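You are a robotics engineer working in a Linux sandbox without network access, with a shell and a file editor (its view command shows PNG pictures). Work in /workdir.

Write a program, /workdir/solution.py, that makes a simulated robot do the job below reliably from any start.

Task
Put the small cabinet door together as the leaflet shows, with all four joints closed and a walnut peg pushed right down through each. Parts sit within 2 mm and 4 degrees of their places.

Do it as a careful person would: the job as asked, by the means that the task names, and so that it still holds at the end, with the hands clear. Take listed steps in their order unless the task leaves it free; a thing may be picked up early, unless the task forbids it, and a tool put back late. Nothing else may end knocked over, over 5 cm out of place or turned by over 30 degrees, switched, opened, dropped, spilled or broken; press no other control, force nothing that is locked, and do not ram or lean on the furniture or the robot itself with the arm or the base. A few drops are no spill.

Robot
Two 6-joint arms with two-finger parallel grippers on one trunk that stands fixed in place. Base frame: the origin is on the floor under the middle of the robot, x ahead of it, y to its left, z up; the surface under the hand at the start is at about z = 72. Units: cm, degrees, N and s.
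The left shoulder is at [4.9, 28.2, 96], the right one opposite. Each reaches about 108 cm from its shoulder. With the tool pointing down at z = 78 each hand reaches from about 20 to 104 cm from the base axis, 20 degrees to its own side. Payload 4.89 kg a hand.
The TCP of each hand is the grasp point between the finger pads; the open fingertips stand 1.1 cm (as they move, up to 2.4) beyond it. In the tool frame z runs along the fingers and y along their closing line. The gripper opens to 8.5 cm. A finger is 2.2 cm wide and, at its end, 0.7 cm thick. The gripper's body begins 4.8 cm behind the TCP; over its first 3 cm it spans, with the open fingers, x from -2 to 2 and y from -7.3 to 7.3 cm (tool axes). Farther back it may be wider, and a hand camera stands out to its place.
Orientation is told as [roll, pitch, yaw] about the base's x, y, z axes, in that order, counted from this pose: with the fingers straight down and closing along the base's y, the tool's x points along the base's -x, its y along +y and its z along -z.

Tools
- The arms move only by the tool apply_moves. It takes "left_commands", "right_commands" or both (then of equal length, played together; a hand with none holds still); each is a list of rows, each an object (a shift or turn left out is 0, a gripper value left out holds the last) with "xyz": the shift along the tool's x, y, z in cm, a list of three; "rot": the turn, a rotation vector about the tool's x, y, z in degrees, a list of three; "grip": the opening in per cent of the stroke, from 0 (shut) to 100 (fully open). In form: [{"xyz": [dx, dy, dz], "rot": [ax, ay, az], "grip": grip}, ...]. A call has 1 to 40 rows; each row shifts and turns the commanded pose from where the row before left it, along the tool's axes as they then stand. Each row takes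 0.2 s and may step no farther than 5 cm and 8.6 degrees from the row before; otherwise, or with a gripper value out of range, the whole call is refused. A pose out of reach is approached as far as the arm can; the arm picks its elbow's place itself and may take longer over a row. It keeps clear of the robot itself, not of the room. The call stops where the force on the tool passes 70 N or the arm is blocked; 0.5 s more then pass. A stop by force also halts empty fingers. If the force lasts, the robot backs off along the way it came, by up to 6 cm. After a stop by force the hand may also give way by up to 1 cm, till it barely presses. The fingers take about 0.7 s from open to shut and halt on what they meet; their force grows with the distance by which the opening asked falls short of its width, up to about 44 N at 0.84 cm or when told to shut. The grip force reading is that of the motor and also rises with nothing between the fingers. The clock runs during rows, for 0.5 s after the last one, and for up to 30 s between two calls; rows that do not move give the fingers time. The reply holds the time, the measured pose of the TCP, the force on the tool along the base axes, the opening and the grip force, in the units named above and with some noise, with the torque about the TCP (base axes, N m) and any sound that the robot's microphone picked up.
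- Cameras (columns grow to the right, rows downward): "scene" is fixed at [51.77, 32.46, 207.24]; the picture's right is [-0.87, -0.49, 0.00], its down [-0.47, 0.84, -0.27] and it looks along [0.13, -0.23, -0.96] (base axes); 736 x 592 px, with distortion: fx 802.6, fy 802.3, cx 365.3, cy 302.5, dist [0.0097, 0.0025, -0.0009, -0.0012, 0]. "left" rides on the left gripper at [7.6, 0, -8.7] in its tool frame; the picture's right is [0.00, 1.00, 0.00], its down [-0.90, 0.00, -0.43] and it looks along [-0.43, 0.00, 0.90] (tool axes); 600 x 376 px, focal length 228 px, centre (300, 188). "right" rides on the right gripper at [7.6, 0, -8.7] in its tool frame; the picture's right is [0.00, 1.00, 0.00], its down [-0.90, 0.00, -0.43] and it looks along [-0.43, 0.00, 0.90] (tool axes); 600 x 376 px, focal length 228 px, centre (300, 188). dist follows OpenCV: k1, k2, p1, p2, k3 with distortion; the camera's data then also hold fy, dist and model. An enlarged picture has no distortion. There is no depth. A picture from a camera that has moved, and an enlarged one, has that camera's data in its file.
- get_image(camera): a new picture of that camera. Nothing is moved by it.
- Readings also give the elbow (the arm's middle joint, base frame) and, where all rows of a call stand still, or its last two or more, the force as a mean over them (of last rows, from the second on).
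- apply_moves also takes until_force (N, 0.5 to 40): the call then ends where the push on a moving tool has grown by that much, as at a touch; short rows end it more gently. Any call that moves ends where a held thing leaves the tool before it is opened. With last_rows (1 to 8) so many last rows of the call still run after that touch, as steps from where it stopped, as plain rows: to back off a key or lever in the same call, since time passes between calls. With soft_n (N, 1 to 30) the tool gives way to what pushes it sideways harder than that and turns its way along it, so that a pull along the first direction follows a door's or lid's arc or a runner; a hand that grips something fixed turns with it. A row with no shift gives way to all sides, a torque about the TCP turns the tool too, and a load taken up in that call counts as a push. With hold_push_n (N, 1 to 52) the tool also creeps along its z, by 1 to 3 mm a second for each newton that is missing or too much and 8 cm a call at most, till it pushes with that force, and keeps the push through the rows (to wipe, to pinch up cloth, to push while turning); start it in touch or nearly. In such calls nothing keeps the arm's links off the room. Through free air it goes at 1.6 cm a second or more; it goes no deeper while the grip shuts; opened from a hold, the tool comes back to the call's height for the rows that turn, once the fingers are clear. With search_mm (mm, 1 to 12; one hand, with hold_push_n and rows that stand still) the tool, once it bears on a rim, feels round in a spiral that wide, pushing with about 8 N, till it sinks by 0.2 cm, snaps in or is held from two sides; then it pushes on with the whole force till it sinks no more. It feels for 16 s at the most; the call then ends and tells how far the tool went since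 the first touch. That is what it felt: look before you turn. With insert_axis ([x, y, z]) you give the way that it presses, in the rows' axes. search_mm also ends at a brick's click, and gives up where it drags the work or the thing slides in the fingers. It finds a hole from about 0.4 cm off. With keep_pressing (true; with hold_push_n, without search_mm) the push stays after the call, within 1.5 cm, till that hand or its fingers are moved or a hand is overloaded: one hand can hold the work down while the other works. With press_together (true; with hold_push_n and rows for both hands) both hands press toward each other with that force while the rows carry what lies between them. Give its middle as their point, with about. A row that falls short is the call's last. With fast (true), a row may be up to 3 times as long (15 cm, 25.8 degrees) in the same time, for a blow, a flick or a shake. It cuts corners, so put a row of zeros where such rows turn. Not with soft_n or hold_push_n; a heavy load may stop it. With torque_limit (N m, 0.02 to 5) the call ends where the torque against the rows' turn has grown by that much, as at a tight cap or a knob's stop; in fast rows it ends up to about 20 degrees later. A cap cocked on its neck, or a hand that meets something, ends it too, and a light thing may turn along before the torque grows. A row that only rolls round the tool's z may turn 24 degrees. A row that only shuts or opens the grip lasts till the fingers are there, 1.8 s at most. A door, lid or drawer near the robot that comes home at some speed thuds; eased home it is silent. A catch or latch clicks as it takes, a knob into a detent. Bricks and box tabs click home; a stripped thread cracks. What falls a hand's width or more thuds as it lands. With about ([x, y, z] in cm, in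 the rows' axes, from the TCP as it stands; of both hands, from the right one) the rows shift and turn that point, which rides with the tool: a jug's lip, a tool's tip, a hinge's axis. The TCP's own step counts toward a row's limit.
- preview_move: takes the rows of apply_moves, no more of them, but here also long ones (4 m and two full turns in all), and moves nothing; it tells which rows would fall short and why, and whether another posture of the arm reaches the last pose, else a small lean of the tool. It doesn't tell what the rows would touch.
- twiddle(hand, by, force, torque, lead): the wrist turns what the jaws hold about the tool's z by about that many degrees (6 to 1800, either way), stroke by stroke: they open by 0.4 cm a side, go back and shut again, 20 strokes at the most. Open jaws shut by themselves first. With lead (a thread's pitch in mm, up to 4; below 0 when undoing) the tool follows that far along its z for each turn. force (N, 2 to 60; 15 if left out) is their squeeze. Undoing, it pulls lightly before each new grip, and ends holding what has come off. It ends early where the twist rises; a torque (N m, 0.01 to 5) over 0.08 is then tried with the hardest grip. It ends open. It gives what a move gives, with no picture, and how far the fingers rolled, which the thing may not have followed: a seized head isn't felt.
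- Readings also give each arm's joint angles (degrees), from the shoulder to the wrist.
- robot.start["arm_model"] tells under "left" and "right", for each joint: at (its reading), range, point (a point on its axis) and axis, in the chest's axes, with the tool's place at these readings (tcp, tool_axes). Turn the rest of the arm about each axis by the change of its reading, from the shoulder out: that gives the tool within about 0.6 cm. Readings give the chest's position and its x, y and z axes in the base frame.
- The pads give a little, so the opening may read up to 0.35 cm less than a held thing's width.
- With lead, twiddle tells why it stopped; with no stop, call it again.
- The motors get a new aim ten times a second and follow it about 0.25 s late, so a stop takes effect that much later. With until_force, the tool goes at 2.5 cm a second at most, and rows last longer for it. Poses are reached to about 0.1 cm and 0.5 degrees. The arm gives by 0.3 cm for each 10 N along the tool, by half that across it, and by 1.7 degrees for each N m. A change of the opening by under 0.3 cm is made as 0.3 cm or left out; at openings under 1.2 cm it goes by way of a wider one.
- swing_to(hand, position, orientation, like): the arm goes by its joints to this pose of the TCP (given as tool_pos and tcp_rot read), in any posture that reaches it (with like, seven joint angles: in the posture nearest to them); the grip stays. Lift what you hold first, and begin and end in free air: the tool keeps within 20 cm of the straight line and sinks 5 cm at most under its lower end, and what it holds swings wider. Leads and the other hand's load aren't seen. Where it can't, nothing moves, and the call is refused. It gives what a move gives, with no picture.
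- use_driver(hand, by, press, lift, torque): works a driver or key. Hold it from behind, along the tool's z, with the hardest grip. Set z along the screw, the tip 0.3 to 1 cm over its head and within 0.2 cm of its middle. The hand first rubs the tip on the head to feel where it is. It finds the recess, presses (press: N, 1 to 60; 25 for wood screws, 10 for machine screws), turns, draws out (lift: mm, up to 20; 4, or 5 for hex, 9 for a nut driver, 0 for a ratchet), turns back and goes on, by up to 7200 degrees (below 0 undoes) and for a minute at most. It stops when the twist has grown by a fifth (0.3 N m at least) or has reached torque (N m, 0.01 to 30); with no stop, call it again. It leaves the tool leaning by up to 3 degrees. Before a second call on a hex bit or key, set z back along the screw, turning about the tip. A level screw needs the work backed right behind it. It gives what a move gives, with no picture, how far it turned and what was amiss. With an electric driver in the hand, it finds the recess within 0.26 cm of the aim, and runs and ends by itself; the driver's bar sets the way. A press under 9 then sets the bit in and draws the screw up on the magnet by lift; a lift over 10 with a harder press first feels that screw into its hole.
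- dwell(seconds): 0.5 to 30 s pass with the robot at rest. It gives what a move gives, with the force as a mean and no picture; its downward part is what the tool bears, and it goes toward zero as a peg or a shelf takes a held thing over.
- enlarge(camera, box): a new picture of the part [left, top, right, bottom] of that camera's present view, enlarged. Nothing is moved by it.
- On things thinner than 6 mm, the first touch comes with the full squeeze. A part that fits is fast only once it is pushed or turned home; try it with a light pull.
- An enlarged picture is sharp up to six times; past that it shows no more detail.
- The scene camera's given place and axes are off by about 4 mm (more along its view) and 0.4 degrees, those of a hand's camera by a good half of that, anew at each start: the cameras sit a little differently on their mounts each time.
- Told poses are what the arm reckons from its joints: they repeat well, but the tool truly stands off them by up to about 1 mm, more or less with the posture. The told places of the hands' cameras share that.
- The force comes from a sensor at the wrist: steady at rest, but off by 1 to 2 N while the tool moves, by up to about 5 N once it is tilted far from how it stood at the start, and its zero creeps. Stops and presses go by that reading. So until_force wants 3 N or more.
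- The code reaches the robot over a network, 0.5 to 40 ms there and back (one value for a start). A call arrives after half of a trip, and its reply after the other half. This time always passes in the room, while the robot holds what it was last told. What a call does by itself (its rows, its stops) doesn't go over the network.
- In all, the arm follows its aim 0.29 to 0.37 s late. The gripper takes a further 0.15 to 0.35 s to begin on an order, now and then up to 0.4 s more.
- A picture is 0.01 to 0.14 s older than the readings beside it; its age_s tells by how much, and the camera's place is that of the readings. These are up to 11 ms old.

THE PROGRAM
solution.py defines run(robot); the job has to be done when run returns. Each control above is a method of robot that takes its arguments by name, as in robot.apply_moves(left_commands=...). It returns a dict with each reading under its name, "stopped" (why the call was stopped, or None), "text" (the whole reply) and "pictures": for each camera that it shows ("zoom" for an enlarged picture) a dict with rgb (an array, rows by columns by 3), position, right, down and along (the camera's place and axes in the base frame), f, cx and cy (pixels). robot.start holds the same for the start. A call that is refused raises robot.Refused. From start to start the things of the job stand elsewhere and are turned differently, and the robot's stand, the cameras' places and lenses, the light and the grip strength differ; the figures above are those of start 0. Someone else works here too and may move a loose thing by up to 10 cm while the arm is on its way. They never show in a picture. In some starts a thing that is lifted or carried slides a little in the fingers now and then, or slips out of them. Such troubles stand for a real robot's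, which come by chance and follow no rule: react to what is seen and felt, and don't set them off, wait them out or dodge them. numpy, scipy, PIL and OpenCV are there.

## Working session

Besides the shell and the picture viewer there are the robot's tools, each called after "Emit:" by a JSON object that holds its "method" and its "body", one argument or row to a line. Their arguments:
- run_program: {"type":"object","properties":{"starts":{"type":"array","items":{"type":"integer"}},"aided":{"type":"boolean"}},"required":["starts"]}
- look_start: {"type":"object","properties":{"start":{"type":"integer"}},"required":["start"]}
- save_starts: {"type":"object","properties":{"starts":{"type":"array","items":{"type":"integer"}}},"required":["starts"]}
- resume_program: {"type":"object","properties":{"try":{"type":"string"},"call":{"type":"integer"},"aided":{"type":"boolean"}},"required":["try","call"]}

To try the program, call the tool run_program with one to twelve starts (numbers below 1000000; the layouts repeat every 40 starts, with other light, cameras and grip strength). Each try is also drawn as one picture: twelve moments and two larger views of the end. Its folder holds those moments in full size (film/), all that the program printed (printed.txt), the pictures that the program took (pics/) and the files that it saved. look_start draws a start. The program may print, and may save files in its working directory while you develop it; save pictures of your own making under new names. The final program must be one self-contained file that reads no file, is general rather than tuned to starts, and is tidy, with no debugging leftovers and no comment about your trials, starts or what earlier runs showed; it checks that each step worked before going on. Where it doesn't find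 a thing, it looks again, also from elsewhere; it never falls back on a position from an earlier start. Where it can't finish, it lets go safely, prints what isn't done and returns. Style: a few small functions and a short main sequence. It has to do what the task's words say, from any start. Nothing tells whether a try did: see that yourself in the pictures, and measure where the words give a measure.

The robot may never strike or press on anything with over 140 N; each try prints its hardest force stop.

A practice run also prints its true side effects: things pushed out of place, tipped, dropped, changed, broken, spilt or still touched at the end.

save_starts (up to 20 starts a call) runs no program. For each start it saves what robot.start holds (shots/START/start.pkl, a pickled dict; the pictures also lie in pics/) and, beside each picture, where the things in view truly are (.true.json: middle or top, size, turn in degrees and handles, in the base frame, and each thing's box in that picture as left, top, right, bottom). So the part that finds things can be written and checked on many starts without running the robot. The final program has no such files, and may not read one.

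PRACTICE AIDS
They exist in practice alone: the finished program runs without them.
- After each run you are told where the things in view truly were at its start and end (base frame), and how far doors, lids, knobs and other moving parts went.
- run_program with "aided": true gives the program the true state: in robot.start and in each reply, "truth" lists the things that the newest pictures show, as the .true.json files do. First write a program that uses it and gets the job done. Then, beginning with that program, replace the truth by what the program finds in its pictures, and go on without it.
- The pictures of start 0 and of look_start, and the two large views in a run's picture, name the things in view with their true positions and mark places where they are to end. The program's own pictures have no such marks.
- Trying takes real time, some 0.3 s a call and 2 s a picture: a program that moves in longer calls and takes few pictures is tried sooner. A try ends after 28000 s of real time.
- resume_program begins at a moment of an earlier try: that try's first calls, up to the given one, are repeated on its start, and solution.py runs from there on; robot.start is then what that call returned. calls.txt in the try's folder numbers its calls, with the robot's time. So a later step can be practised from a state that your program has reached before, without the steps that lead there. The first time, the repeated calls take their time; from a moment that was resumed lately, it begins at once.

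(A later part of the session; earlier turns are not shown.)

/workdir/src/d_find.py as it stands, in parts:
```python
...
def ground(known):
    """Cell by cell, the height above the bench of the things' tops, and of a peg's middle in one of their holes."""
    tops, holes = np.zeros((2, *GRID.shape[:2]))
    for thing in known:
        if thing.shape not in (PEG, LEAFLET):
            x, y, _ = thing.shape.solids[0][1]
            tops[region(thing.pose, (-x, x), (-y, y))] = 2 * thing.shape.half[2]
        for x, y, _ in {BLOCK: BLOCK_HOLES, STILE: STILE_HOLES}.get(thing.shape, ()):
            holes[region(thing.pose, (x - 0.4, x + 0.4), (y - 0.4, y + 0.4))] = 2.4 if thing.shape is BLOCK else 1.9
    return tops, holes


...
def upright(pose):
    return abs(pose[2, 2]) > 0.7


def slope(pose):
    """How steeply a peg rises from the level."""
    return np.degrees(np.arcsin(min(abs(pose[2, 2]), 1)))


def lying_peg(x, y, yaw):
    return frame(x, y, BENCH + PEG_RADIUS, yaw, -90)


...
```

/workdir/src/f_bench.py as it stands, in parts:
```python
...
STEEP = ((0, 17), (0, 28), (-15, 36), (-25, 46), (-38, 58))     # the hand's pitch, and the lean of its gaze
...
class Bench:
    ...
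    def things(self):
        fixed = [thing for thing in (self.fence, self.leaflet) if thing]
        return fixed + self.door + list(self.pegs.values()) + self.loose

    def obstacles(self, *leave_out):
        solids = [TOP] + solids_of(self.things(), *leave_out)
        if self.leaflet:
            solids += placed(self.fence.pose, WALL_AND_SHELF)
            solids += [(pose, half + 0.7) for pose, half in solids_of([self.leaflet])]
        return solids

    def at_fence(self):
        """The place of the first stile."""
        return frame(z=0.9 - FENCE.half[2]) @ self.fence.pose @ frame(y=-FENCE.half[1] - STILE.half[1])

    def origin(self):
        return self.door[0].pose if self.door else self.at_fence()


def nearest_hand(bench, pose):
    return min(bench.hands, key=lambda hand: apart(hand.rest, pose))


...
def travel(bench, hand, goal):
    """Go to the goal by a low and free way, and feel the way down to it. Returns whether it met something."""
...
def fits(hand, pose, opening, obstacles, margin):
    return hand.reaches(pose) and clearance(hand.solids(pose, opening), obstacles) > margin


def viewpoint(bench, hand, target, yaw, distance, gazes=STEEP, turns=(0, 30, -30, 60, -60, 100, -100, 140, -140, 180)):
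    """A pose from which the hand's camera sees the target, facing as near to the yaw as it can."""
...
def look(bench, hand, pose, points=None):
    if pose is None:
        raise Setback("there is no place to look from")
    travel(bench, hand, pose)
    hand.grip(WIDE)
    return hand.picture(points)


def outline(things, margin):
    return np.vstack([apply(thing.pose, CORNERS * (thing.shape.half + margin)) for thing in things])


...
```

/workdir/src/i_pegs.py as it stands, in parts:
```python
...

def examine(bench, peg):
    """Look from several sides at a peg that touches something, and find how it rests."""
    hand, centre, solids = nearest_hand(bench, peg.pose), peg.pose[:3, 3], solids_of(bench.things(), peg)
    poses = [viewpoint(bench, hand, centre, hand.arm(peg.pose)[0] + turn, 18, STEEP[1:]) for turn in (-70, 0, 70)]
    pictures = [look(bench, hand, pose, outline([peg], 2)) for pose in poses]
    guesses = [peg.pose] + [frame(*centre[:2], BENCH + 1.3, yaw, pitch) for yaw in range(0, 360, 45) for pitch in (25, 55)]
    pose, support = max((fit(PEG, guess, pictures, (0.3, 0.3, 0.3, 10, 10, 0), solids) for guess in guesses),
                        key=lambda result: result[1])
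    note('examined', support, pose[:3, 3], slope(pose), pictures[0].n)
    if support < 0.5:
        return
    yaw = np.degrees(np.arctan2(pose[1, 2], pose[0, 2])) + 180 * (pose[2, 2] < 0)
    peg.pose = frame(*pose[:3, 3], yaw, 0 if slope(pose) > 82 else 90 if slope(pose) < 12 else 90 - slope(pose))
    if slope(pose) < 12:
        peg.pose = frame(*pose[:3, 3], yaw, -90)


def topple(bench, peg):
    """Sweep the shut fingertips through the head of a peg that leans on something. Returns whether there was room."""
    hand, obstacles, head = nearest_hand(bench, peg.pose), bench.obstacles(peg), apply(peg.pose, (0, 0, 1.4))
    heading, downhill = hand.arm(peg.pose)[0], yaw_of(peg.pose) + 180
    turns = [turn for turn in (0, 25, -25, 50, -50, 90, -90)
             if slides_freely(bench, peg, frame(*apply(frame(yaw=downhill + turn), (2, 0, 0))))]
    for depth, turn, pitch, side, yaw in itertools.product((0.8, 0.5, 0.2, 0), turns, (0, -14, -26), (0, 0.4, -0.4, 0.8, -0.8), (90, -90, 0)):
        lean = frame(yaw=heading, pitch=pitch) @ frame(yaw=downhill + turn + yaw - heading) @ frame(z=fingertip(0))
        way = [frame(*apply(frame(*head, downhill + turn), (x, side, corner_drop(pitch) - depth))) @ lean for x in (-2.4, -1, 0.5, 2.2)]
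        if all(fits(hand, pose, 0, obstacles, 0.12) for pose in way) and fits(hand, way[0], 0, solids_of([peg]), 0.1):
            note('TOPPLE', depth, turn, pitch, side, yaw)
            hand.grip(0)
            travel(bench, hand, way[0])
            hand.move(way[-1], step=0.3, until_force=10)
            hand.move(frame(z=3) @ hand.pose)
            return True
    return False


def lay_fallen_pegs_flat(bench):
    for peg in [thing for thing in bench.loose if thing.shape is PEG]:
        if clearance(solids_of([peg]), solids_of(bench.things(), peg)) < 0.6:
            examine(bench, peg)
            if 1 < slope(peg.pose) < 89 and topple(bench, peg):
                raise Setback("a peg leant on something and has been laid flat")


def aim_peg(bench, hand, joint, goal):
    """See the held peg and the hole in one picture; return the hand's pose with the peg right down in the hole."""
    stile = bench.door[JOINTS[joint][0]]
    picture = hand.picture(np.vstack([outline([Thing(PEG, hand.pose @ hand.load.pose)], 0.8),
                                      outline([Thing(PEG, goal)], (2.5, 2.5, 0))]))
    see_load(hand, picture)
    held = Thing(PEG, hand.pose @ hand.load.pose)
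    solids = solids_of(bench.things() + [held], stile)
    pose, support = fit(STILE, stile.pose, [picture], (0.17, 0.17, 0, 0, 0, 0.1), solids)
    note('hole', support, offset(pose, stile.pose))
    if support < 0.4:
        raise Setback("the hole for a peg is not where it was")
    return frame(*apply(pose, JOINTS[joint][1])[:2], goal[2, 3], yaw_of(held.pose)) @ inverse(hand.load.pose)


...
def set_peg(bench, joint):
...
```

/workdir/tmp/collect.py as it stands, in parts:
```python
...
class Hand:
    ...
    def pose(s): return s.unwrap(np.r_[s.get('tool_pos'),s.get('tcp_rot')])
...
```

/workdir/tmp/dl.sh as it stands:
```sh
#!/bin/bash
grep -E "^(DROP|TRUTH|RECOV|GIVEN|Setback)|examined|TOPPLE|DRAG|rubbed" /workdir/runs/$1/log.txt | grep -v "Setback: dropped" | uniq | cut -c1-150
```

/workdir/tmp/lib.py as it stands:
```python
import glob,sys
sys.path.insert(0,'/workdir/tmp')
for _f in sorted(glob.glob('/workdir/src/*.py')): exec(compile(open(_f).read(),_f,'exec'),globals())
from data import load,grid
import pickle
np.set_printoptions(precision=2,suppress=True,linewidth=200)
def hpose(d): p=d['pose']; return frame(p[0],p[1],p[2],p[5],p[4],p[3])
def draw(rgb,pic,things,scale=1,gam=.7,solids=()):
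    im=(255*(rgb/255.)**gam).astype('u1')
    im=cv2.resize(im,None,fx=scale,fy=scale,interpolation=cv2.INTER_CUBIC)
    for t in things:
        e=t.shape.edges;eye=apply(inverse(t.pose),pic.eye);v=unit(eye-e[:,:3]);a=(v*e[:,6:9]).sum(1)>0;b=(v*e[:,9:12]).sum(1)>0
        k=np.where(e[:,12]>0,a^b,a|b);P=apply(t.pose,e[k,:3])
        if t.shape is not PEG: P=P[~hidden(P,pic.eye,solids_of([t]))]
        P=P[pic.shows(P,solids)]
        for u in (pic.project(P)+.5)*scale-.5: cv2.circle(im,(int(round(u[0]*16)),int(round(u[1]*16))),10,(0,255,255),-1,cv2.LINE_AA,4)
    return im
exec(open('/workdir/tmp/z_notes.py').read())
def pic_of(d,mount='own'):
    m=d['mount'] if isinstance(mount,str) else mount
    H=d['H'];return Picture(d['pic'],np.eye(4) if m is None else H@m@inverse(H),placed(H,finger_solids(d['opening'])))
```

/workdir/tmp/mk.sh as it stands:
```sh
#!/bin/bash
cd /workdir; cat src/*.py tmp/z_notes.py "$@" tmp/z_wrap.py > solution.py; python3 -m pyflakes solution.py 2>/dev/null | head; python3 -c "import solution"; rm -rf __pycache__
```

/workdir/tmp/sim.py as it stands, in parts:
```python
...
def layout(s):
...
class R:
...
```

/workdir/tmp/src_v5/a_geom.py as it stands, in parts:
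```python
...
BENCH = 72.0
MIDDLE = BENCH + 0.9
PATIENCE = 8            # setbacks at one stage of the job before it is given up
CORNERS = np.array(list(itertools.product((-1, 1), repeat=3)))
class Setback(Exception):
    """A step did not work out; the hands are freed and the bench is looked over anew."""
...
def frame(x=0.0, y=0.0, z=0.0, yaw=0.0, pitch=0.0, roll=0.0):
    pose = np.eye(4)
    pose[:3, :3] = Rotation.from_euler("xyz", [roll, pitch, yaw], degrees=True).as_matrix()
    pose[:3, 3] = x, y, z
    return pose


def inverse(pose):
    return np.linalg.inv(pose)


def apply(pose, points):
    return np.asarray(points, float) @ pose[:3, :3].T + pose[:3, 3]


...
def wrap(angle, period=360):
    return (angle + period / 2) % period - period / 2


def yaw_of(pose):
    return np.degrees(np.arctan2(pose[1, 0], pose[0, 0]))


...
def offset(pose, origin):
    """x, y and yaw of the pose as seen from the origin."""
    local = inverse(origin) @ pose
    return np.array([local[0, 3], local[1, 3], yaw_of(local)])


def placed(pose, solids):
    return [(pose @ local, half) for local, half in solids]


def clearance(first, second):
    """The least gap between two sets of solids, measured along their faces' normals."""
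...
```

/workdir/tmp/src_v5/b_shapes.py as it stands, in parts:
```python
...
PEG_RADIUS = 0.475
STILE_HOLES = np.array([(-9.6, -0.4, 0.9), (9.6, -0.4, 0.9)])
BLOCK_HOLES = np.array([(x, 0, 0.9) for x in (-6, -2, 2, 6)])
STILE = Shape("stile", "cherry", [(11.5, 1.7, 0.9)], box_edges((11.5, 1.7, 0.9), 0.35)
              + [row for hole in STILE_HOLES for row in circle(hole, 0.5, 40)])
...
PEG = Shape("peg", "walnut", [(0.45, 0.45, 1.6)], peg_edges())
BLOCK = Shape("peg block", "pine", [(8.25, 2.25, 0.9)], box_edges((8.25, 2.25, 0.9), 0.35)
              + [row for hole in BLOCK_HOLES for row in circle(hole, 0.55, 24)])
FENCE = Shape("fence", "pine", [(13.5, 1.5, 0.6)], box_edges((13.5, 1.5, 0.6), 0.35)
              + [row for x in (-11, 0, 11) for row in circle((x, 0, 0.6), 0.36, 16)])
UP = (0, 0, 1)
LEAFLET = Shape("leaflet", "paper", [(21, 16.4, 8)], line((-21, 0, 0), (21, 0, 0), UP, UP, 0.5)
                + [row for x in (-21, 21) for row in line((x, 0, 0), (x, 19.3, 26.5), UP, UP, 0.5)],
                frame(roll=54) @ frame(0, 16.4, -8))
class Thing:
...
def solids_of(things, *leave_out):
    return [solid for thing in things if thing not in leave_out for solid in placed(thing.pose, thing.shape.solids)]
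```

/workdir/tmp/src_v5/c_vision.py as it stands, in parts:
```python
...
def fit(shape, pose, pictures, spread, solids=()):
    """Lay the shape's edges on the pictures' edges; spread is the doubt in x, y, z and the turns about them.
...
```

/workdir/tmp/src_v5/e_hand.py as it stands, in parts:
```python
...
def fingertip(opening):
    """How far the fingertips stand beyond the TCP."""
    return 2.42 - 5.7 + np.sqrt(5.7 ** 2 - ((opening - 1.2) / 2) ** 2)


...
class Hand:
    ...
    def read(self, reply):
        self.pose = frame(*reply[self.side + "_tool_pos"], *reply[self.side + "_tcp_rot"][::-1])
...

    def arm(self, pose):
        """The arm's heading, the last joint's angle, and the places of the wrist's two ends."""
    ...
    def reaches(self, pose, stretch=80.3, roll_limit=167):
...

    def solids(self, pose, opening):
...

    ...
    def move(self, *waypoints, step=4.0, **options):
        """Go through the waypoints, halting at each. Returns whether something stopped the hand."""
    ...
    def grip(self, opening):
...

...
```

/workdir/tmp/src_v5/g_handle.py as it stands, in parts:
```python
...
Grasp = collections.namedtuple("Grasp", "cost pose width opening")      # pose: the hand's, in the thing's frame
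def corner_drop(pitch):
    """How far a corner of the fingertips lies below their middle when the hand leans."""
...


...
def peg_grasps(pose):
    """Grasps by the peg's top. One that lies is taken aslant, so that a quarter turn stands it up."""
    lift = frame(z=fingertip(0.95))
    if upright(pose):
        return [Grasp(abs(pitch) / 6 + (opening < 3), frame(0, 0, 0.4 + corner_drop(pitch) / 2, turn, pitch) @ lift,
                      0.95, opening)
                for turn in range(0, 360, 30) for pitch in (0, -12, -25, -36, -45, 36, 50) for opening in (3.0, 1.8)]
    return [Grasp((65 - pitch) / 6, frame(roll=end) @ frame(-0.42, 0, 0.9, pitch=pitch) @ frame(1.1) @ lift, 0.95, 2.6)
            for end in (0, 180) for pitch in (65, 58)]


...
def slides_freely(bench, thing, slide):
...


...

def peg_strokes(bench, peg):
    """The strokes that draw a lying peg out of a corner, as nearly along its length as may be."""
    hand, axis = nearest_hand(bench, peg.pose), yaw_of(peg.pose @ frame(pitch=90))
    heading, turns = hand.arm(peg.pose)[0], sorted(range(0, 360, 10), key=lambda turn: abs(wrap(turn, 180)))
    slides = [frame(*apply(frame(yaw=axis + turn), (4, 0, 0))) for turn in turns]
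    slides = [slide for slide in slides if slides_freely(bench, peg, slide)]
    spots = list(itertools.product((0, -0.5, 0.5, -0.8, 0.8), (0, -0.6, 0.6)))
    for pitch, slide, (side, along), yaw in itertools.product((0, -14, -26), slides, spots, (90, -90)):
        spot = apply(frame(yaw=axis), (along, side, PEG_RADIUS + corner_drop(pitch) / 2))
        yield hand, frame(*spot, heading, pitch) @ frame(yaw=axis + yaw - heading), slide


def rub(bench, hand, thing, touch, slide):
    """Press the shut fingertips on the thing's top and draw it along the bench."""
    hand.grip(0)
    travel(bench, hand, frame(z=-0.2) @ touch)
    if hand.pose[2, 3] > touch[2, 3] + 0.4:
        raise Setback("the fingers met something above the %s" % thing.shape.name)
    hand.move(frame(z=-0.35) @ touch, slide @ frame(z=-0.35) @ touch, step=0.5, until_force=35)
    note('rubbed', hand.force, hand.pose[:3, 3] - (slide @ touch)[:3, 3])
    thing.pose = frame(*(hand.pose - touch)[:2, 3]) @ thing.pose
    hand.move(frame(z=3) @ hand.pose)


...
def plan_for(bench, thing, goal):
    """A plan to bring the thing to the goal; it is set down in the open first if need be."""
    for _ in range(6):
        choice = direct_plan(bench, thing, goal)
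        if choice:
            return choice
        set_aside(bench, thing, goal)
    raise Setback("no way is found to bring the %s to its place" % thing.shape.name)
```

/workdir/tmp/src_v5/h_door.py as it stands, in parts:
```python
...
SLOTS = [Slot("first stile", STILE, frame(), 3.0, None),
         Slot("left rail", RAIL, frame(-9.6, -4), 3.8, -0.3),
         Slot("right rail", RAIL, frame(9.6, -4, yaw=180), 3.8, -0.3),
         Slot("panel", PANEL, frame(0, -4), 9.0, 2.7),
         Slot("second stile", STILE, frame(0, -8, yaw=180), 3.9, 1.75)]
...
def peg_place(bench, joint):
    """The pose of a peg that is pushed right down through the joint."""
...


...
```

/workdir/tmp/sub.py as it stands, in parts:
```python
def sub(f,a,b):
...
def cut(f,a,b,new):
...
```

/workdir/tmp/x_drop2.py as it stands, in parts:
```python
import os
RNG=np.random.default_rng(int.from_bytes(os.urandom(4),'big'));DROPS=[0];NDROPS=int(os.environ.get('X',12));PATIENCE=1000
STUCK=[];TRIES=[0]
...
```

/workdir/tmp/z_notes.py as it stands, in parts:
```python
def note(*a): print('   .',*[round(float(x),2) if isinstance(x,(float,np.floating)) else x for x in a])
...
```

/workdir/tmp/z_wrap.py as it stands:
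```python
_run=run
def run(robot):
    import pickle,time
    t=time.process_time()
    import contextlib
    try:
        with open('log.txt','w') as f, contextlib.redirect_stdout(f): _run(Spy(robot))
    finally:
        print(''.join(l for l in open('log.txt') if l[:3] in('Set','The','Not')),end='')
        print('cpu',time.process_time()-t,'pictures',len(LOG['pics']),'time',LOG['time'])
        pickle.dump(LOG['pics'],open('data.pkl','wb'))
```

```bash
cd /workdir; cat > tmp/t37.py <<'E'
exec(open('/workdir/tmp/sim.py').read().split("if __name__")[0])
b=Bench(R(0));b.fence=Thing(FENCE,frame(86.11,-1.22,72.6,-134.9));b.leaflet=Thing(LEAFLET,frame(z=-.6)@b.fence.pose@frame(5.15,13.36,0,-.2))
o=b.at_fence()@frame(-.31,-.1);b.door=[Thing(sl.shape,o@sl.pose) for sl in SLOTS]
p=lying_peg(92.47,10.59,107);peg=Thing(PEG,p);b.loose=[peg]
print(offset(p@frame(pitch=90),o),clearance(solids_of([peg]),solids_of(b.things(),peg)))
ob=b.obstacles(peg);S=list(peg_strokes(b,peg));print(len(S),{tuple(s[2][:2,3].round(1)) for s in S})
res=[]
for h,t,sl in S:
    st=frame(*p[:3,3])@t@frame(z=fingertip(0))
    if h.reaches(st) and h.reaches(sl@st): res.append((round(clearance(h.solids(st,0),ob),2),round(clearance(h.solids(sl@st,0),ob),2),h.side,round(np.degrees(np.arccos(st[2,2]))),t[:2,3]))
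print(len(res),sorted(res,key=lambda r:min(r[:2]))[-5:])
h=b.hands[0];hd=h.arm(p)[0]
for pt in range(0,-20,-2): print(pt,h.reaches(frame(92.47,10.59,72.95,hd,pt)@frame(z=fingertip(0))),end=';')
E
python3 tmp/t37.py
```

```text
[ -12.54   -0.53 -118.1 ] -0.10573942661590996
1080 {(np.float64(-1.8), np.float64(3.6)), (np.float64(0.2), np.float64(4.0)), (np.float64(-1.2), np.float64(3.8)), (np.float64(1.6), np.float64(3.7)), (np.float64(3.2), np.float64(2.4)), (np.float64(-0.5), np.float64(4.0)), (np.float64(3.8), np.float64(1.2)), (np.float64(-2.4), np.float64(3.2)), (np.float64(0.9), np.float64(3.9)), (np.float64(2.2), np.float64(3.4)), (np.float64(3.6), np.float64(1.8)), (np.float64(2.7), np.float64(2.9))}
732 [(np.float64(0.07), np.float64(0.97), 'left', 14, array([0.59, 0.81])), (np.float64(0.07), np.float64(0.97), 'left', 14, array([0.59, 0.81])), (np.float64(0.07), np.float64(0.97), 'left', 14, array([0.59, 0.81])), (np.float64(0.07), np.float64(0.97), 'left', 14, array([0.59, 0.81])), (np.float64(0.07), np.float64(0.97), 'left', 14, array([0.59, 0.81]))]
0 False;-2 True;-4 True;-6 True;-8 True;-10 True;-12 True;-14 True;-16 True;-18 True;
```

```bash
cd /workdir; cat > tmp/e.py <<'E'
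from sub import *
cut('src/d_find.py','def slope(','def lying_peg','')
sub('src/d_find.py','for x, y, _ in {BLOCK: BLOCK_HOLES, STILE: STILE_HOLES}.get(thing.shape, ()):','for x, y, _ in HOLES.get(thing.shape, ()):')
sub('src/b_shapes.py','UP = (0, 0, 1)\n','HOLES = {BLOCK: BLOCK_HOLES, STILE: STILE_HOLES}\nUP = (0, 0, 1)\n')
cut('src/i_pegs.py','def examine(','def aim_peg(','''def examine(bench, peg):
    """Look from several sides at a peg that touches something, and find how it rests. Returns whether it leans."""
    hand, centre, solids = nearest_hand(bench, peg.pose), peg.pose[:3, 3], solids_of(bench.things(), peg)
    poses = [viewpoint(bench, hand, centre, hand.arm(peg.pose)[0] + turn, 18, STEEP[1:]) for turn in (-70, 0, 70)]
    pictures = [look(bench, hand, pose, outline([peg], 2)) for pose in poses]
    guesses = [frame(*centre[:2], BENCH + 1.3, yaw, tilt) for yaw in range(0, 360, 45) for tilt in (25, 55)]
    results = [fit(PEG, guess, pictures, (0.3, 0.3, 0.3, 10, 10, 0), solids) for guess in [peg.pose] + guesses]
    pose, support = max(results, key=lambda result: result[1])
    x, y, z = pose[:3, 2] * np.copysign(1, pose[2, 2])
    tilt = np.degrees(np.arctan2(np.hypot(x, y), z))
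    note('examined', support, pose[:3, 3], tilt, pictures[0].n)
    if support < 0.5:
        return False
    peg.pose = frame(*pose[:3, 3], np.degrees(np.arctan2(-y, -x)), 0 if tilt < 8 else -90 if tilt > 78 else -tilt)
    return 8 <= tilt <= 78


def sweeps(bench, hand, peg):
    """Level ways for the shut fingertips through the head of a leaning peg: deep and toward its foot at best."""
    heading, head = hand.arm(peg.pose)[0], apply(peg.pose, (0, 0, 1.4))
    courses = [yaw_of(peg.pose) + turn for turn in (0, 25, -25, 50, -50, 90, -90)]
    courses = [course for course in courses if slides_freely(bench, peg, frame(*apply(frame(yaw=course), (2, 0, 0))))]
    for depth, course, pitch, side, turn in itertools.product((0.8, 0.5, 0.2, 0), courses, (0, -7, -14, -26),
                                                              (0, 0.4, -0.4, 0.8, -0.8), (90, -90, 0)):
        lean = frame(yaw=heading, pitch=pitch) @ frame(z=fingertip(0), yaw=course + turn - heading)
        spots = apply(frame(*head, course), [(x, side, corner_drop(pitch) - depth) for x in (-2.4, -1, 0.5, 2.2)])
        yield [frame(*spot) @ lean for spot in spots]


def topple(bench, peg):
    """Lay a leaning peg flat. Returns whether there was room for the fingers to do so."""
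    hand, obstacles = nearest_hand(bench, peg.pose), bench.obstacles(peg)
    for way in sweeps(bench, hand, peg):
        if all(fits(hand, pose, 0, obstacles, 0.12) for pose in way) and fits(hand, way[0], 0, solids_of([peg]), 0.1):
            note('TOPPLE', way[0][:3, 3], way[-1][:3, 3])
            hand.grip(0)
            travel(bench, hand, way[0])
            hand.move(way[-1], step=0.3, until_force=10)
            return True
    return False


def check_fallen_pegs(bench):
    """Find how the pegs rest that touch other things without standing in a hole."""
    holes = [apply(thing.pose, hole)[:2] for thing in bench.things() for hole in HOLES.get(thing.shape, ())]
    for peg in [thing for thing in bench.loose if thing.shape is PEG]:
        in_hole = upright(peg.pose) and any(np.linalg.norm(hole - peg.pose[:2, 3]) < 0.5 for hole in holes)
        touches = clearance(solids_of([peg]), solids_of(bench.things(), peg)) < 0.6
        if touches and not in_hole and examine(bench, peg) and topple(bench, peg):
            raise Setback("a peg leant on something and had to be laid flat")


''')
sub('src/j_main.py','lay_fallen_pegs_flat','check_fallen_pegs')
cut('src/g_handle.py','def peg_strokes','def rub(','''def peg_strokes(bench, peg):
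    """The strokes that draw a lying peg out of a corner: along its length and toward the robot at best."""
    hand, axis = nearest_hand(bench, peg.pose), yaw_of(peg.pose @ frame(pitch=90))
    heading = hand.arm(peg.pose)[0]
    turns = sorted(range(0, 360, 10), key=lambda turn: abs(wrap(turn, 180)) - abs(wrap(axis + turn - heading)) / 3)
    slides = [frame(*apply(frame(yaw=axis + turn), (4, 0, 0))) for turn in turns]
    slides = [slide for slide in slides if slides_freely(bench, peg, slide)][:6]
    spots = list(itertools.product((0, -0.5, 0.5, -0.8, 0.8, -1, 1), (0, -0.6, 0.6)))
    for pitch, slide, (side, along), yaw in itertools.product((0, -5, -10, -17, -26, -36), slides, spots, (90, -90)):
        spot = apply(frame(yaw=axis), (along, side, PEG_RADIUS + corner_drop(pitch) / 2))
        yield hand, frame(*spot, heading, pitch) @ frame(yaw=axis + yaw - heading), slide


''')
sub('src/a_geom.py','PATIENCE = 8 ','PATIENCE = 10')
E
cd tmp; python3 e.py; cd ..; grep -n PATIENCE src/a_geom.py; cat >> tmp/t37.py <<'E'
print()
for p in (lying_peg(92.47,10.59,107),lying_peg(102.9,.7,53)):
    peg=Thing(PEG,p);b.loose=[peg];W=dict(things=[peg],calls=0,pics=0,far=0,takes=0)
    for h in b.hands: h.pose=h.rest
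    o=io.StringIO()
    with contextlib.redirect_stdout(o):
        try: set_peg(b,0);res='ok'
        except Setback as e: res=str(e)
    print(res,[l for l in o.getvalue().split('\n') if 'FETCH' in l or 'DRAG' in l]);b.pegs={}
E
python3 tmp/t37.py | tail -2; export OMP_NUM_THREADS=1; (python3 tmp/t36.py 0 30 2 > tmp/o1.txt & python3 tmp/t36.py 1 30 2 > tmp/o2.txt; wait); cat tmp/o1.txt tmp/o2.txt | grep -v " ok " | cut -c1-230; cat tmp/o1.txt tmp/o2.txt | grep -c " ok "
```

```text
21:PATIENCE = 10           # setbacks at one stage of the job before it is given up
ok ['   . DRAG peg left [0.59 0.81] [92.47 10.59] [-1.17  3.83]', '   . FETCH peg left cost 1.17 [91.3  14.42] -> [90.17 24.38]', '   . FETCH peg left cost 2.0 [90.17 24.38] -> [90.48  8.41]']
ok ['   . DRAG peg left [-0.76 -0.18] [102.9   0.7] [-2.41 -3.19]', '   . DRAG peg right [0. 0.] [100.49  -2.49] [-2.93 -2.73]', '   . DRAG peg right [-0.36 -0.48] [97.57 -5.22] [-2.41 -3.19]', '   . FETCH peg right cost 5.93 [95.16 -8.42] -> [ 69.02 -13.84]', '   . FETCH peg right cost 0.0 [ 69.02 -13.84] -> [ 64.78 -13.84]', '   . FETCH peg left cost 2.0 [ 64.78 -13.84] -> [90.48  8.41]']
60
```

```bash
cd /workdir; python3 - <<'E'
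import sys;sys.path.insert(0,'tmp')
from sub import *
sub('src/g_handle.py','''    for _ in range(6):
        choice = direct_plan''','''    for _ in range(8):
        choice = direct_plan''')
sub('tmp/x_drop2.py',"os.environ.get('X',12)","14")
E
tmp/mk.sh tmp/x_res2.py tmp/x_drop2.py
```

```text
(no output)
```

Emit:
{"method": "resume_program", "body": {
  "try": "028_start40",
  "call": 286,
  "aided": true
}}

```text
start 40: the program ran to its end; ended at 3017 s after 1115 calls; force stops 0; side effects: pd peg3 is still touched; picture: runs/032_start40/film.png
truly, at the start (base frame, cm): door stile middle [84.4, 4.4, 72.9], turned -139.0 degrees; door rail middle [101.9, 8.4, 72.9], turned -65.0 degrees; door rail middle [71.9, 4.6, 72.9], turned 121.0 degrees; raised panel middle [88.6, 26.4, 72.9], turned -46.0 degrees; door stile middle [47.0, -1.2, 72.9], turned 28.0 degrees; walnut peg middle [69.9, -7.6, 73.6], turned -68.0 degrees; walnut peg middle [68.1, -2.0, 73.6], turned -141.0 degrees; walnut peg middle [58.8, -7.8, 73.6], turned 1.0 degrees; walnut peg middle [62.3, -3.7, 73.6], turned -121.0 degrees; peg block middle [62.2, -17.0, 72.9], turned -135.0 degrees
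truly, at the end (base frame, cm): 
Setback: dropped
Setback: dropped
Setback: a peg leant on something and had to be laid flat
Setback: the peg slipped out of the fingers
Setback: dropped
Setback: the peg slipped out of the fingers
Setback: the peg slipped out of the fingers
Setback: dropped
Setback: the peg slipped out of the fingers
Setback: dropped
Setback: dropped
Setback: the peg cannot be moved
Setback: the peg cannot be moved
Setback: the peg cannot be moved
Setback: the peg cannot be moved
Setback: dropped
Setback: dropped
Setback: dropped
Setback: dropped
Setback: dropped
Setback: the peg slipped out of the fingers
Setback: dropped
cpu 272.088904066 pictures 357 time 3016.8
```

Emit:
{"method": "resume_program", "body": {
  "try": "028_start49",
  "call": 279,
  "aided": true
}}

```text
start 49: the program ran to its end; ended at 2247 s after 722 calls; force stops 0; side effects: pd peg1 is still touched; picture: runs/033_start49/film.png
truly, at the start (base frame, cm): door stile middle [83.8, 18.0, 72.9], turned -177.0 degrees; door rail middle [98.0, 28.2, 72.9], turned -5.0 degrees; door rail middle [70.7, 38.0, 72.9], turned 44.0 degrees; raised panel middle [78.2, 5.0, 72.9], turned -151.0 degrees; door stile middle [76.7, -14.9, 72.9], turned 8.0 degrees; walnut peg middle [95.8, -28.3, 73.6], turned -146.0 degrees; walnut peg middle [80.3, -24.2, 73.6], turned 126.0 degrees; walnut peg middle [92.6, -29.4, 73.6], turned 86.0 degrees; walnut peg middle [72.1, -43.8, 73.6], turned 54.0 degrees
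truly, at the end (base frame, cm): 
Setback: dropped
Setback: dropped
Setback: dropped
Setback: dropped
Setback: dropped
Setback: the peg slipped out of the fingers
Setback: dropped
Setback: there is no free way for the hand
Setback: dropped
Setback: there is no free way for the hand
Setback: dropped
Setback: there is no free way for the hand
Setback: there is no free way for the hand
Setback: dropped
cpu 290.304448681 pictures 216 time 2247.4
```

Emit:
{"method": "resume_program", "body": {
  "try": "028_start48",
  "call": 286,
  "aided": true
}}

```text
start 48: the program ran to its end; ended at 2431 s after 842 calls; force stops 0; side effects: pd peg1 is still touched; picture: runs/034_start48/film.png
truly, at the start (base frame, cm): door stile middle [76.5, 18.8, 72.9], turned -89.0 degrees; door rail middle [60.7, 33.5, 72.9], turned -104.0 degrees; door rail middle [59.4, 18.9, 72.9], turned 1.0 degrees; raised panel middle [69.9, 55.5, 72.9], turned -46.0 degrees; door stile middle [68.9, 6.8, 72.9], turned 87.0 degrees; walnut peg middle [83.1, -5.2, 73.6], turned 163.0 degrees; walnut peg middle [88.3, 1.7, 73.6], turned -91.0 degrees; walnut peg middle [83.3, -8.9, 73.6], turned -31.0 degrees; walnut peg middle [86.7, -18.9, 73.6], turned 123.0 degrees; peg block middle [76.0, -8.0, 72.9], turned -90.0 degrees
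truly, at the end (base frame, cm): door stile middle [78.6, 18.8, 72.9], turned -90.0 degrees; door rail middle [74.6, 28.4, 72.9], turned -90.0 degrees; door rail middle [74.6, 9.3, 72.9], turned 90.0 degrees; raised panel middle [74.7, 18.8, 72.9], turned -90.0 degrees; door stile middle [70.6, 18.8, 72.9], turned 90.0 degrees; walnut peg middle [78.6, 44.1, 73.6], turned -106.0 degrees; walnut peg middle [63.9, -8.5, 72.5], turned 127.0 degrees; walnut peg middle [83.3, -8.9, 73.6], turned -31.0 degrees; walnut peg middle [86.7, -18.9, 73.6], turned 123.0 degrees; cabinet door leaflet middle [101.6, 8.5, 85.3], turned -89.0 degrees
Setback: dropped
Setback: dropped
Setback: dropped
Setback: dropped
Setback: dropped
Setback: the peg slipped out of the fingers
Setback: dropped
Setback: dropped
Setback: dropped
Setback: dropped
Setback: dropped
Setback: dropped
Setback: dropped
Setback: the peg slipped out of the fingers
Setback: dropped
Setback: dropped
cpu 299.285201297 pictures 254 time 2431.2
```

```bash
cd /workdir; for r in 032_start40 033_start49 034_start48; do echo "== $r"; tmp/dl.sh $r | sed 's/   \. //; s/0000000000000*[0-9]*//; s/9999999999*[0-9]*//' | tr '\n' '|' | sed 's/DROP/\nDROP/g' | cut -c1-520; echo; done
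```

```text
== 032_start40
TRUTH []|RECOVERED after 1|
DROP 1 0 [-12.34  -0.46] 0.6|TRUTH [([-15.1, -0.4, 0.5], 90)]|RECOVERED after 1|
DROP 2 1 [12.66  0.55] 0.0|TRUTH [([13.3, 0.4, 1.0], 116)]|examined 0.94 [74.77 -8.51 73.02] 63.96 39|TOPPLE [ 74.76 -11.97  75.46] [73.08 -7.69 75.46]|Setback: a peg leant on something and had to be laid flat|TRUTH [([12.5, -0.0, 0.5], 90)]|examined 0.81 [75.09 -7.63 72.43] 88.75 53|DRAG peg right [-0.32 -0.38] [75.09 -7.63] [-3.07  2.56]|rubbed [ 3.9 -4.4 10. ] [ 0.24 -0.19 -0.05]|RECOVERED after 1|Setback: the peg slipped out of the fingers|TRUTH []|RECOVERED after 1|
DROP 4 3 [-11.59  -9.15] 0.6|TRUTH [([-9.5, -10.4, 0.5], 90)]|examined 0.77 [83.29 15.46 72.52] 89.85 90|Setback: the peg slipped out of the fingers|TRUTH [([-17.7, -19.0, 0.5], 90)]|RECOVERED after 2|Setback: the peg slipped out of the fingers|TRUTH [([-11.3, -16.3, 0.5], 90)]|RECOVERED after 1|
DROP 6 0 [-10.37   0.41] 0.|TRUTH [([-13.5, 0.5, 0.5], 90)]|examined 0.86 [93.84 10.59 72.48] 89.93 135|DRAG peg left [-0.36  0.35] [93.84 10.59] [1.65 3.64]|rubbed [-1.9 -0.9  6.4] [-0.09 -0.06 -0.27]|Setback: the peg slipped out of the fingers|TRUTH []|RECOVERED after 2|
DROP 7 0 [-12.28   2.26] 0.|TRUTH [([-12.9, 3.1, 2.8], 0)]|examined 0.84 [95.27  8.37 74.81] 0.57 166|RECOVERED after 1|
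DROP 8 0 [-12.25   1.02] 0.|TRUTH [([-12.5, -0.6, 1.6], 0)]|examined 0.72 [92.38 10.68 73.61] 0.72 181|Setback: the peg cannot be moved|TRUTH [([-12.5, -0.6, 1.6], 0)]|examined 0.73 [92.37 10.66 73.63] 0.69 195|Setback: the peg cannot be moved|TRUTH [([-12.5, -0.6, 1.6], 0)]|examined 0.79 [92.37 10.65 73.63] 1.07 209|Setback: the peg cannot be moved|TRUTH [([-12.5, -0.6, 1.6], 0)]|examined 0.76 [92.37 10.66 73.62] 1.13 223|Setback: the peg cannot be moved|TRUTH [([-12.5, -0.6, 1.6], 0)]|examined 0.75 [92.36 10.65 7
DROP 9 2 [ 9.8  -8.39] 0.6|TRUTH [([8.5, -7.0, 3.4], 0)]|examined 0.8 [92.37 10.64 73.64] 1.7 252|examined 0.84 [72.92  0.31 75.41] 0.39 255|RECOVERED after 1|
DROP 10 1 [11.36  2.01] 0.0|TRUTH [([10.5, 13.0, 0.5], 90)]|examined 0.75 [92.37 10.67 73.61] 1.2 270|RECOVERED after 1|
DROP 11 0 [-10.71   2.32] 1.0|TRUTH [([-12.5, -0.6, 1.6], 0), ([-10.1, 1.2, 3.4], 180)]|examined 0.83 [91.98  7.67 75.45] 0.5 289|examined 0.74 [92.37 10.66 73.63] 1.26 292|RECOVERED after 1|
DROP 12 1 [11.03  0.98] 0.0|TRUTH [([11.6, 4.3, 1.7], 89)]|examined 0.76 [92.36 10.67 73.61] 0.9 307|examined 0.87 [78.7  -9.97 73.66] 89.14 310|RECOVERED after 1|
DROP 13 0 [-12.5  -0.3] 0.6|TRUTH [([-14.4, -2.3, 0.5], 90), ([-21.7, 1.3, 0.5], 90)]|Setback: the peg slipped out of the fingers|TRUTH [([-14.4, -2.3, 0.5], 90)]|RECOVERED after 2|
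DROP 14 0 [-12.44  -1.18] 0.|TRUTH []|examined 0.72 [91.93 11.14 73.62] 0.76 353|RECOVERED after 1|

== 033_start49
TRUTH []|RECOVERED after 1|
DROP 1 0 [-12.6   -0.29] 0.|TRUTH [([-15.7, -0.6, 0.5], 90)]|RECOVERED after 1|
DROP 2 1 [10.99  0.54] 1.0|TRUTH [([9.8, 1.1, 3.4], 0)]|examined 0.88 [ 89.53 -14.87  75.36] 0.12 37|RECOVERED after 1|
DROP 3 2 [11.57 -8.25] 0.0|TRUTH [([13.7, -8.1, 0.5], 90)]|examined 0.8 [ 80.38 -18.78  72.44] 89.43 52|RECOVERED after 1|
DROP 4 0 [-12.68  -1.57] 0.0|TRUTH [([-12.6, -1.6, 1.6], 0)]|RECOVERED after 1|
DROP 5 3 [-12.62  -6.86] 1.0|TRUTH [([-12.9, -3.2, 0.5], 90)]|examined 0.92 [85.25  7.98 72.47] 89.45 81|RECOVERED after 1|Setback: the peg slipped out of the fingers|TRUTH [([-12.5, -17.1, 1.6], 180)]|RECOVERED after 1|
DROP 7 2 [10.42 -6.89] 0.|TRUTH [([17.8, -2.3, 0.5], 90)]|RECOVERED after 1|Setback: there is no free way for the hand|TRUTH []|RECOVERED after 1|
DROP 9 0 [-9.85 -0.05] 0.6|TRUTH [([-11.0, 3.5, 1.7], 90)]|examined 0.74 [91.92  6.08 73.67] 89.51 140|RECOVERED after 1|Setback: there is no free way for the hand|TRUTH [([-20.9, 0.1, 1.6], 0)]|RECOVERED after 1|
DROP 11 0 [-10.56   0.97] 1.0|TRUTH [([-8.8, 0.7, 2.3], 89)]|examined 0.79 [89.06  3.89 74.28] 89.73 169|RECOVERED after 1|Setback: there is no free way for the hand|TRUTH []|RECOVERED after 1|Setback: there is no free way for the hand|TRUTH []|RECOVERED after 1|
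DROP 14 1 [11.8  -0.83] 1.0|TRUTH []|examined 0.91 [ 86.92 -14.36  74.26] 89.79 210|RECOVERED after 1|

== 034_start48
TRUTH []|RECOVERED after 1|
DROP 1 0 [-12.22  -0.83] 0.|TRUTH [([-14.1, -2.0, 0.5], 90)]|RECOVERED after 1|
DROP 2 0 [-10.9   -1.77] 0.6|TRUTH [([-12.3, -5.0, 0.5], 90)]|examined 0.94 [73.68 31.46 72.49] 89.78 37|RECOVERED after 1|
DROP 3 0 [-9.98 -1.75] 0.0|TRUTH [([-10.0, -1.7, 3.4], 180)]|examined 0.82 [76.91 29.14 75.4 ] 0.22 56|RECOVERED after 1|
DROP 4 1 [11.54 -1.27] 1.0|TRUTH [([10.8, -1.1, 3.4], 180)]|examined 0.79 [77.54  8.3  75.41] 0.38 71|RECOVERED after 1|
DROP 5 1 [10.32  0.5 ] 0.0|TRUTH [([8.9, 1.3, 2.3], 89)]|examined 0.88 [79.96 10.1  74.28] 88.52 86|Setback: the peg slipped out of the fingers|TRUTH []|RECOVERED after 2|
DROP 6 1 [11.6  -0.57] 0.6|TRUTH [([20.6, 2.3, 0.5], 90)]|RECOVERED after 1|
DROP 7 0 [-12.7   -1.42] 0.0|TRUTH [([-12.6, -1.4, 1.6], 180)]|RECOVERED after 1|
DROP 8 1 [10.36  0.5 ] 0.6|TRUTH [([15.7, -1.5, 0.5], 90)]|RECOVERED after 1|
DROP 9 2 [11.33 -7.03] 0.0|TRUTH [([11.4, -7.0, 3.4], 180)]|examined 0.82 [71.68  7.71 75.39] 0.46 153|RECOVERED after 1|
DROP 10 1 [11.19  1.96] 0.6|TRUTH [([14.1, -1.4, 0.5], 90)]|RECOVERED after 1|
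DROP 11 0 [-11.75  -1.25] 0.6|TRUTH [([-17.4, -2.9, 0.5], 90)]|RECOVERED after 1|
DROP 12 0 [-11.68   0.3 ] 0.6|TRUTH [([-12.3, -0.2, 0.5], 90)]|examined 0.89 [78.49 31.42 72.45] 89.48 198|DRAG peg left [0.5 0.6] [78.49 31.42] [-4.   -0.04]|rubbed [ 3.2 -0.1  5.7] [ 0.14 -0.   -0.02]|Setback: the peg slipped out of the fingers|TRUTH [([-21.6, -3.0, 0.5], 90)]|RECOVERED after 2|
DROP 13 0 [-10.21  -1.82] 0.6|TRUTH [([-10.6, -0.3, 3.4], 180)]|examined 0.85 [78.36 29.73 75.43] 0.31 229|RECOVERED after 1|
DROP 14 0 [-12.69   0.57] 1.0|TRUTH [([-12.4, -0.7, 0.5], 90)]|examined 0.9 [77.94 31.5  72.51] 89.49 244|DRAG peg left [-0.09  0.49] [77.94 31.5 ] [-4.   -0.04]|rubbed [4.7 1.  8. ] [ 0.2   0.11 -0.1 ]|RECOVERED after 1|
```

```bash
cd /workdir; cat > tmp/e.py <<'E'
from sub import *
cut('src/g_handle.py','        return [Grasp(abs(pitch) / 6 + (opening < 3)','    return [Grasp((65','''        return [Grasp(cost + abs(pitch) / 6, frame(0, 0, height + corner_drop(pitch) / 2, turn, pitch) @ lift, 0.95, opening)
                for turn in range(0, 360, 30) for pitch in (0, -12, -25, -36, -45, 36, 50)
                for height, opening, cost in ((0.4, 3.0, 0), (0.4, 1.8, 1), (0.7, 1.8, 3))]
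''')
sub('src/g_handle.py','''        return [Grasp(cost + abs(pitch) / 6, frame(0, 0, height + corner_drop(pitch) / 2, turn, pitch) @ lift, 0.95, opening)
''','''        return [Grasp(cost + abs(pitch) / 6, frame(0, 0, height + corner_drop(pitch) / 2, turn, pitch) @ lift,
                      0.95, opening)
''')
E
cd tmp; python3 e.py; cd ..; cat > tmp/t39.py <<'E'
exec(open('/workdir/tmp/sim.py').read().split("if __name__")[0])
# standing or lying pegs anywhere near a finished door
def trial(s,k):
    global W
    f,l,th=layout(s);W=dict(fence=f,leaf=l,things=th,calls=0,pics=0,far=0,takes=0)
    b=Bench(R(s));b.fence,b.leaflet=f,l
    for h in b.hands: h.pose=h.rest;h.mount=np.eye(4)
    b.door=[Thing(sl.shape,b.at_fence()@sl.pose) for sl in SLOTS]
    b.loose=[t for t in th if t.shape is BLOCK]
    r=np.random.default_rng(s*100+k+SEED)
    for j in range(r.integers(4)): b.pegs[j]=Thing(PEG,peg_place(b,j))
    j=len(b.pegs)
    while 1:
        x,y,yaw=r.uniform(-16,16),r.uniform(-11,7),r.uniform(0,180)
        if k==3: x,y=r.uniform(-22,22),r.uniform(5,17)
        p=b.origin()@frame(x,y,0,yaw)
        top=1.8 if abs(x)<11.5 and -9.7<y<1.7 else 1.2 if abs(x)<13.5 and 1.7<y<4.7 else 0
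        p=frame(*p[:2,3],73.6+top) if k<2 else frame(z=top)@lying_peg(*p[:2,3],yaw_of(p))
        c=clearance(placed(frame(z=.03)@p,PEG.solids),solids_of(b.things()))
        if k==3 and c>0 and (inverse(l)@p)[1,3]<-.5: break
        if k<3 and 0<c<.5 and (k!=0 or top==0) and (k!=1 or top>0): break
    peg=Thing(PEG,p);b.loose.append(peg);W['things']=[peg]
    o=io.StringIO();t=time.time()
    with contextlib.redirect_stdout(o):
        try: set_peg(b,j);res='ok'
        except Setback as e: res=str(e)
    print(s,k,j,np.array([x,y,yaw,p[2,3]]),p[:2,3],res,W['takes'],W['far'],round(time.time()-t,1),sum('DRAG' in l for l in o.getvalue().split('\n')),flush=True)
SEED=int(sys.argv[4])
for s in range(*map(int,sys.argv[1:4])):
    for k in range(4): trial(s,k)
E
export OMP_NUM_THREADS=1; (python3 tmp/t39.py 0 30 1 0 > tmp/o1.txt & python3 tmp/t39.py 0 30 1 50 > tmp/o2.txt; wait); cat tmp/o1.txt tmp/o2.txt | grep -v " ok " | cut -c1-230; cat tmp/o1.txt tmp/o2.txt | grep -c " ok "
```

```text
6Traceback (most recent call last):
    m, n = a.shape[-2:]
    ^^^^
ValueError: not enough values to unpack (expected 2, got 0)

During handling of the above exception, another exception occurred:

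Traceback (most recent call last):
  File "/workdir/tmp/t39.py", line 30, in <module>
    for k in range(4): trial(s,k)
                       ~~~~~^^^^^
  File "/workdir/tmp/t39.py", line 20, in trial
    if k==3 and c>0 and (inverse(l)@p)[1,3]<-.5: break
                         ~~~~~~~^^^
  File "/workdir/src/a_geom.py", line 39, in inverse
    return np.linalg.inv(pose)
           ~~~~~~~~~~~~~^^^^^^
numpy.linalg.LinAlgError: 0-dimensional array given. Array must be at least two-dimensional
Traceback (most recent call last):
ValueError: not enough values to unpack (expected 2, got 0)

During handling of the above exception, another exception occurred:

Traceback (most recent call last):
  File "/workdir/tmp/t39.py", line 30, in <module>
    for k in range(4): trial(s,k)
                       ~~~~~^^^^^
  File "/workdir/tmp/t39.py", line 20, in trial
    if k==3 and c>0 and (inverse(l)@p)[1,3]<-.5: break
                         ~~~~~~~^^^
  File "/workdir/src/a_geom.py", line 39, in inverse
    return np.linalg.inv(pose)
           ~~~~~~~~~~~~~^^^^^^
numpy.linalg.LinAlgError: 0-dimensional array given. Array must be at least two-dimensional
```

```bash
cd /workdir; sed -i 's/(inverse(l)@p)/(inverse(l.pose)@p)/' tmp/t39.py; export OMP_NUM_THREADS=1; (timeout 560 python3 tmp/t39.py 0 30 1 0 > tmp/o1.txt & timeout 560 python3 tmp/t39.py 0 30 1 50 > tmp/o2.txt; wait); cat tmp/o1.txt tmp/o2.txt | grep -v " ok " | cut -c1-230; cat tmp/o1.txt tmp/o2.txt | grep -c " ok "
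```

```text
18 3 3 [-14.96  12.66  49.71  72.47] [103.22   9.83] no way is found to bring the peg to its place 0 0 1.2 8
0 3 3 [-17.39  13.   167.96  72.47] [105.85   2.9 ] the peg cannot be moved 0 0 0.2 0
17 3 3 [-18.32   9.79 148.17  72.47] [111.05  13.85] the peg cannot be moved 0 0 0.2 0
19 3 3 [-11.65   6.44  47.19  72.47] [85.23 16.16] no way is found to bring the peg to its place 0 0 0.6 8
236
```

```bash
cd /workdir; ls runs/028_start55; tmp/mk.sh; tail -3 solution.py | cut -c1-100
```

```text
calls.txt
data.pkl
film
film.png
log.txt
pics
printed.txt
solution.py
        print(''.join(l for l in open('log.txt') if l[:3] in('Set','The','Not')),end='')
        print('cpu',time.process_time()-t,'pictures',len(LOG['pics']),'time',LOG['time'])
        pickle.dump(LOG['pics'],open('data.pkl','wb'))
```

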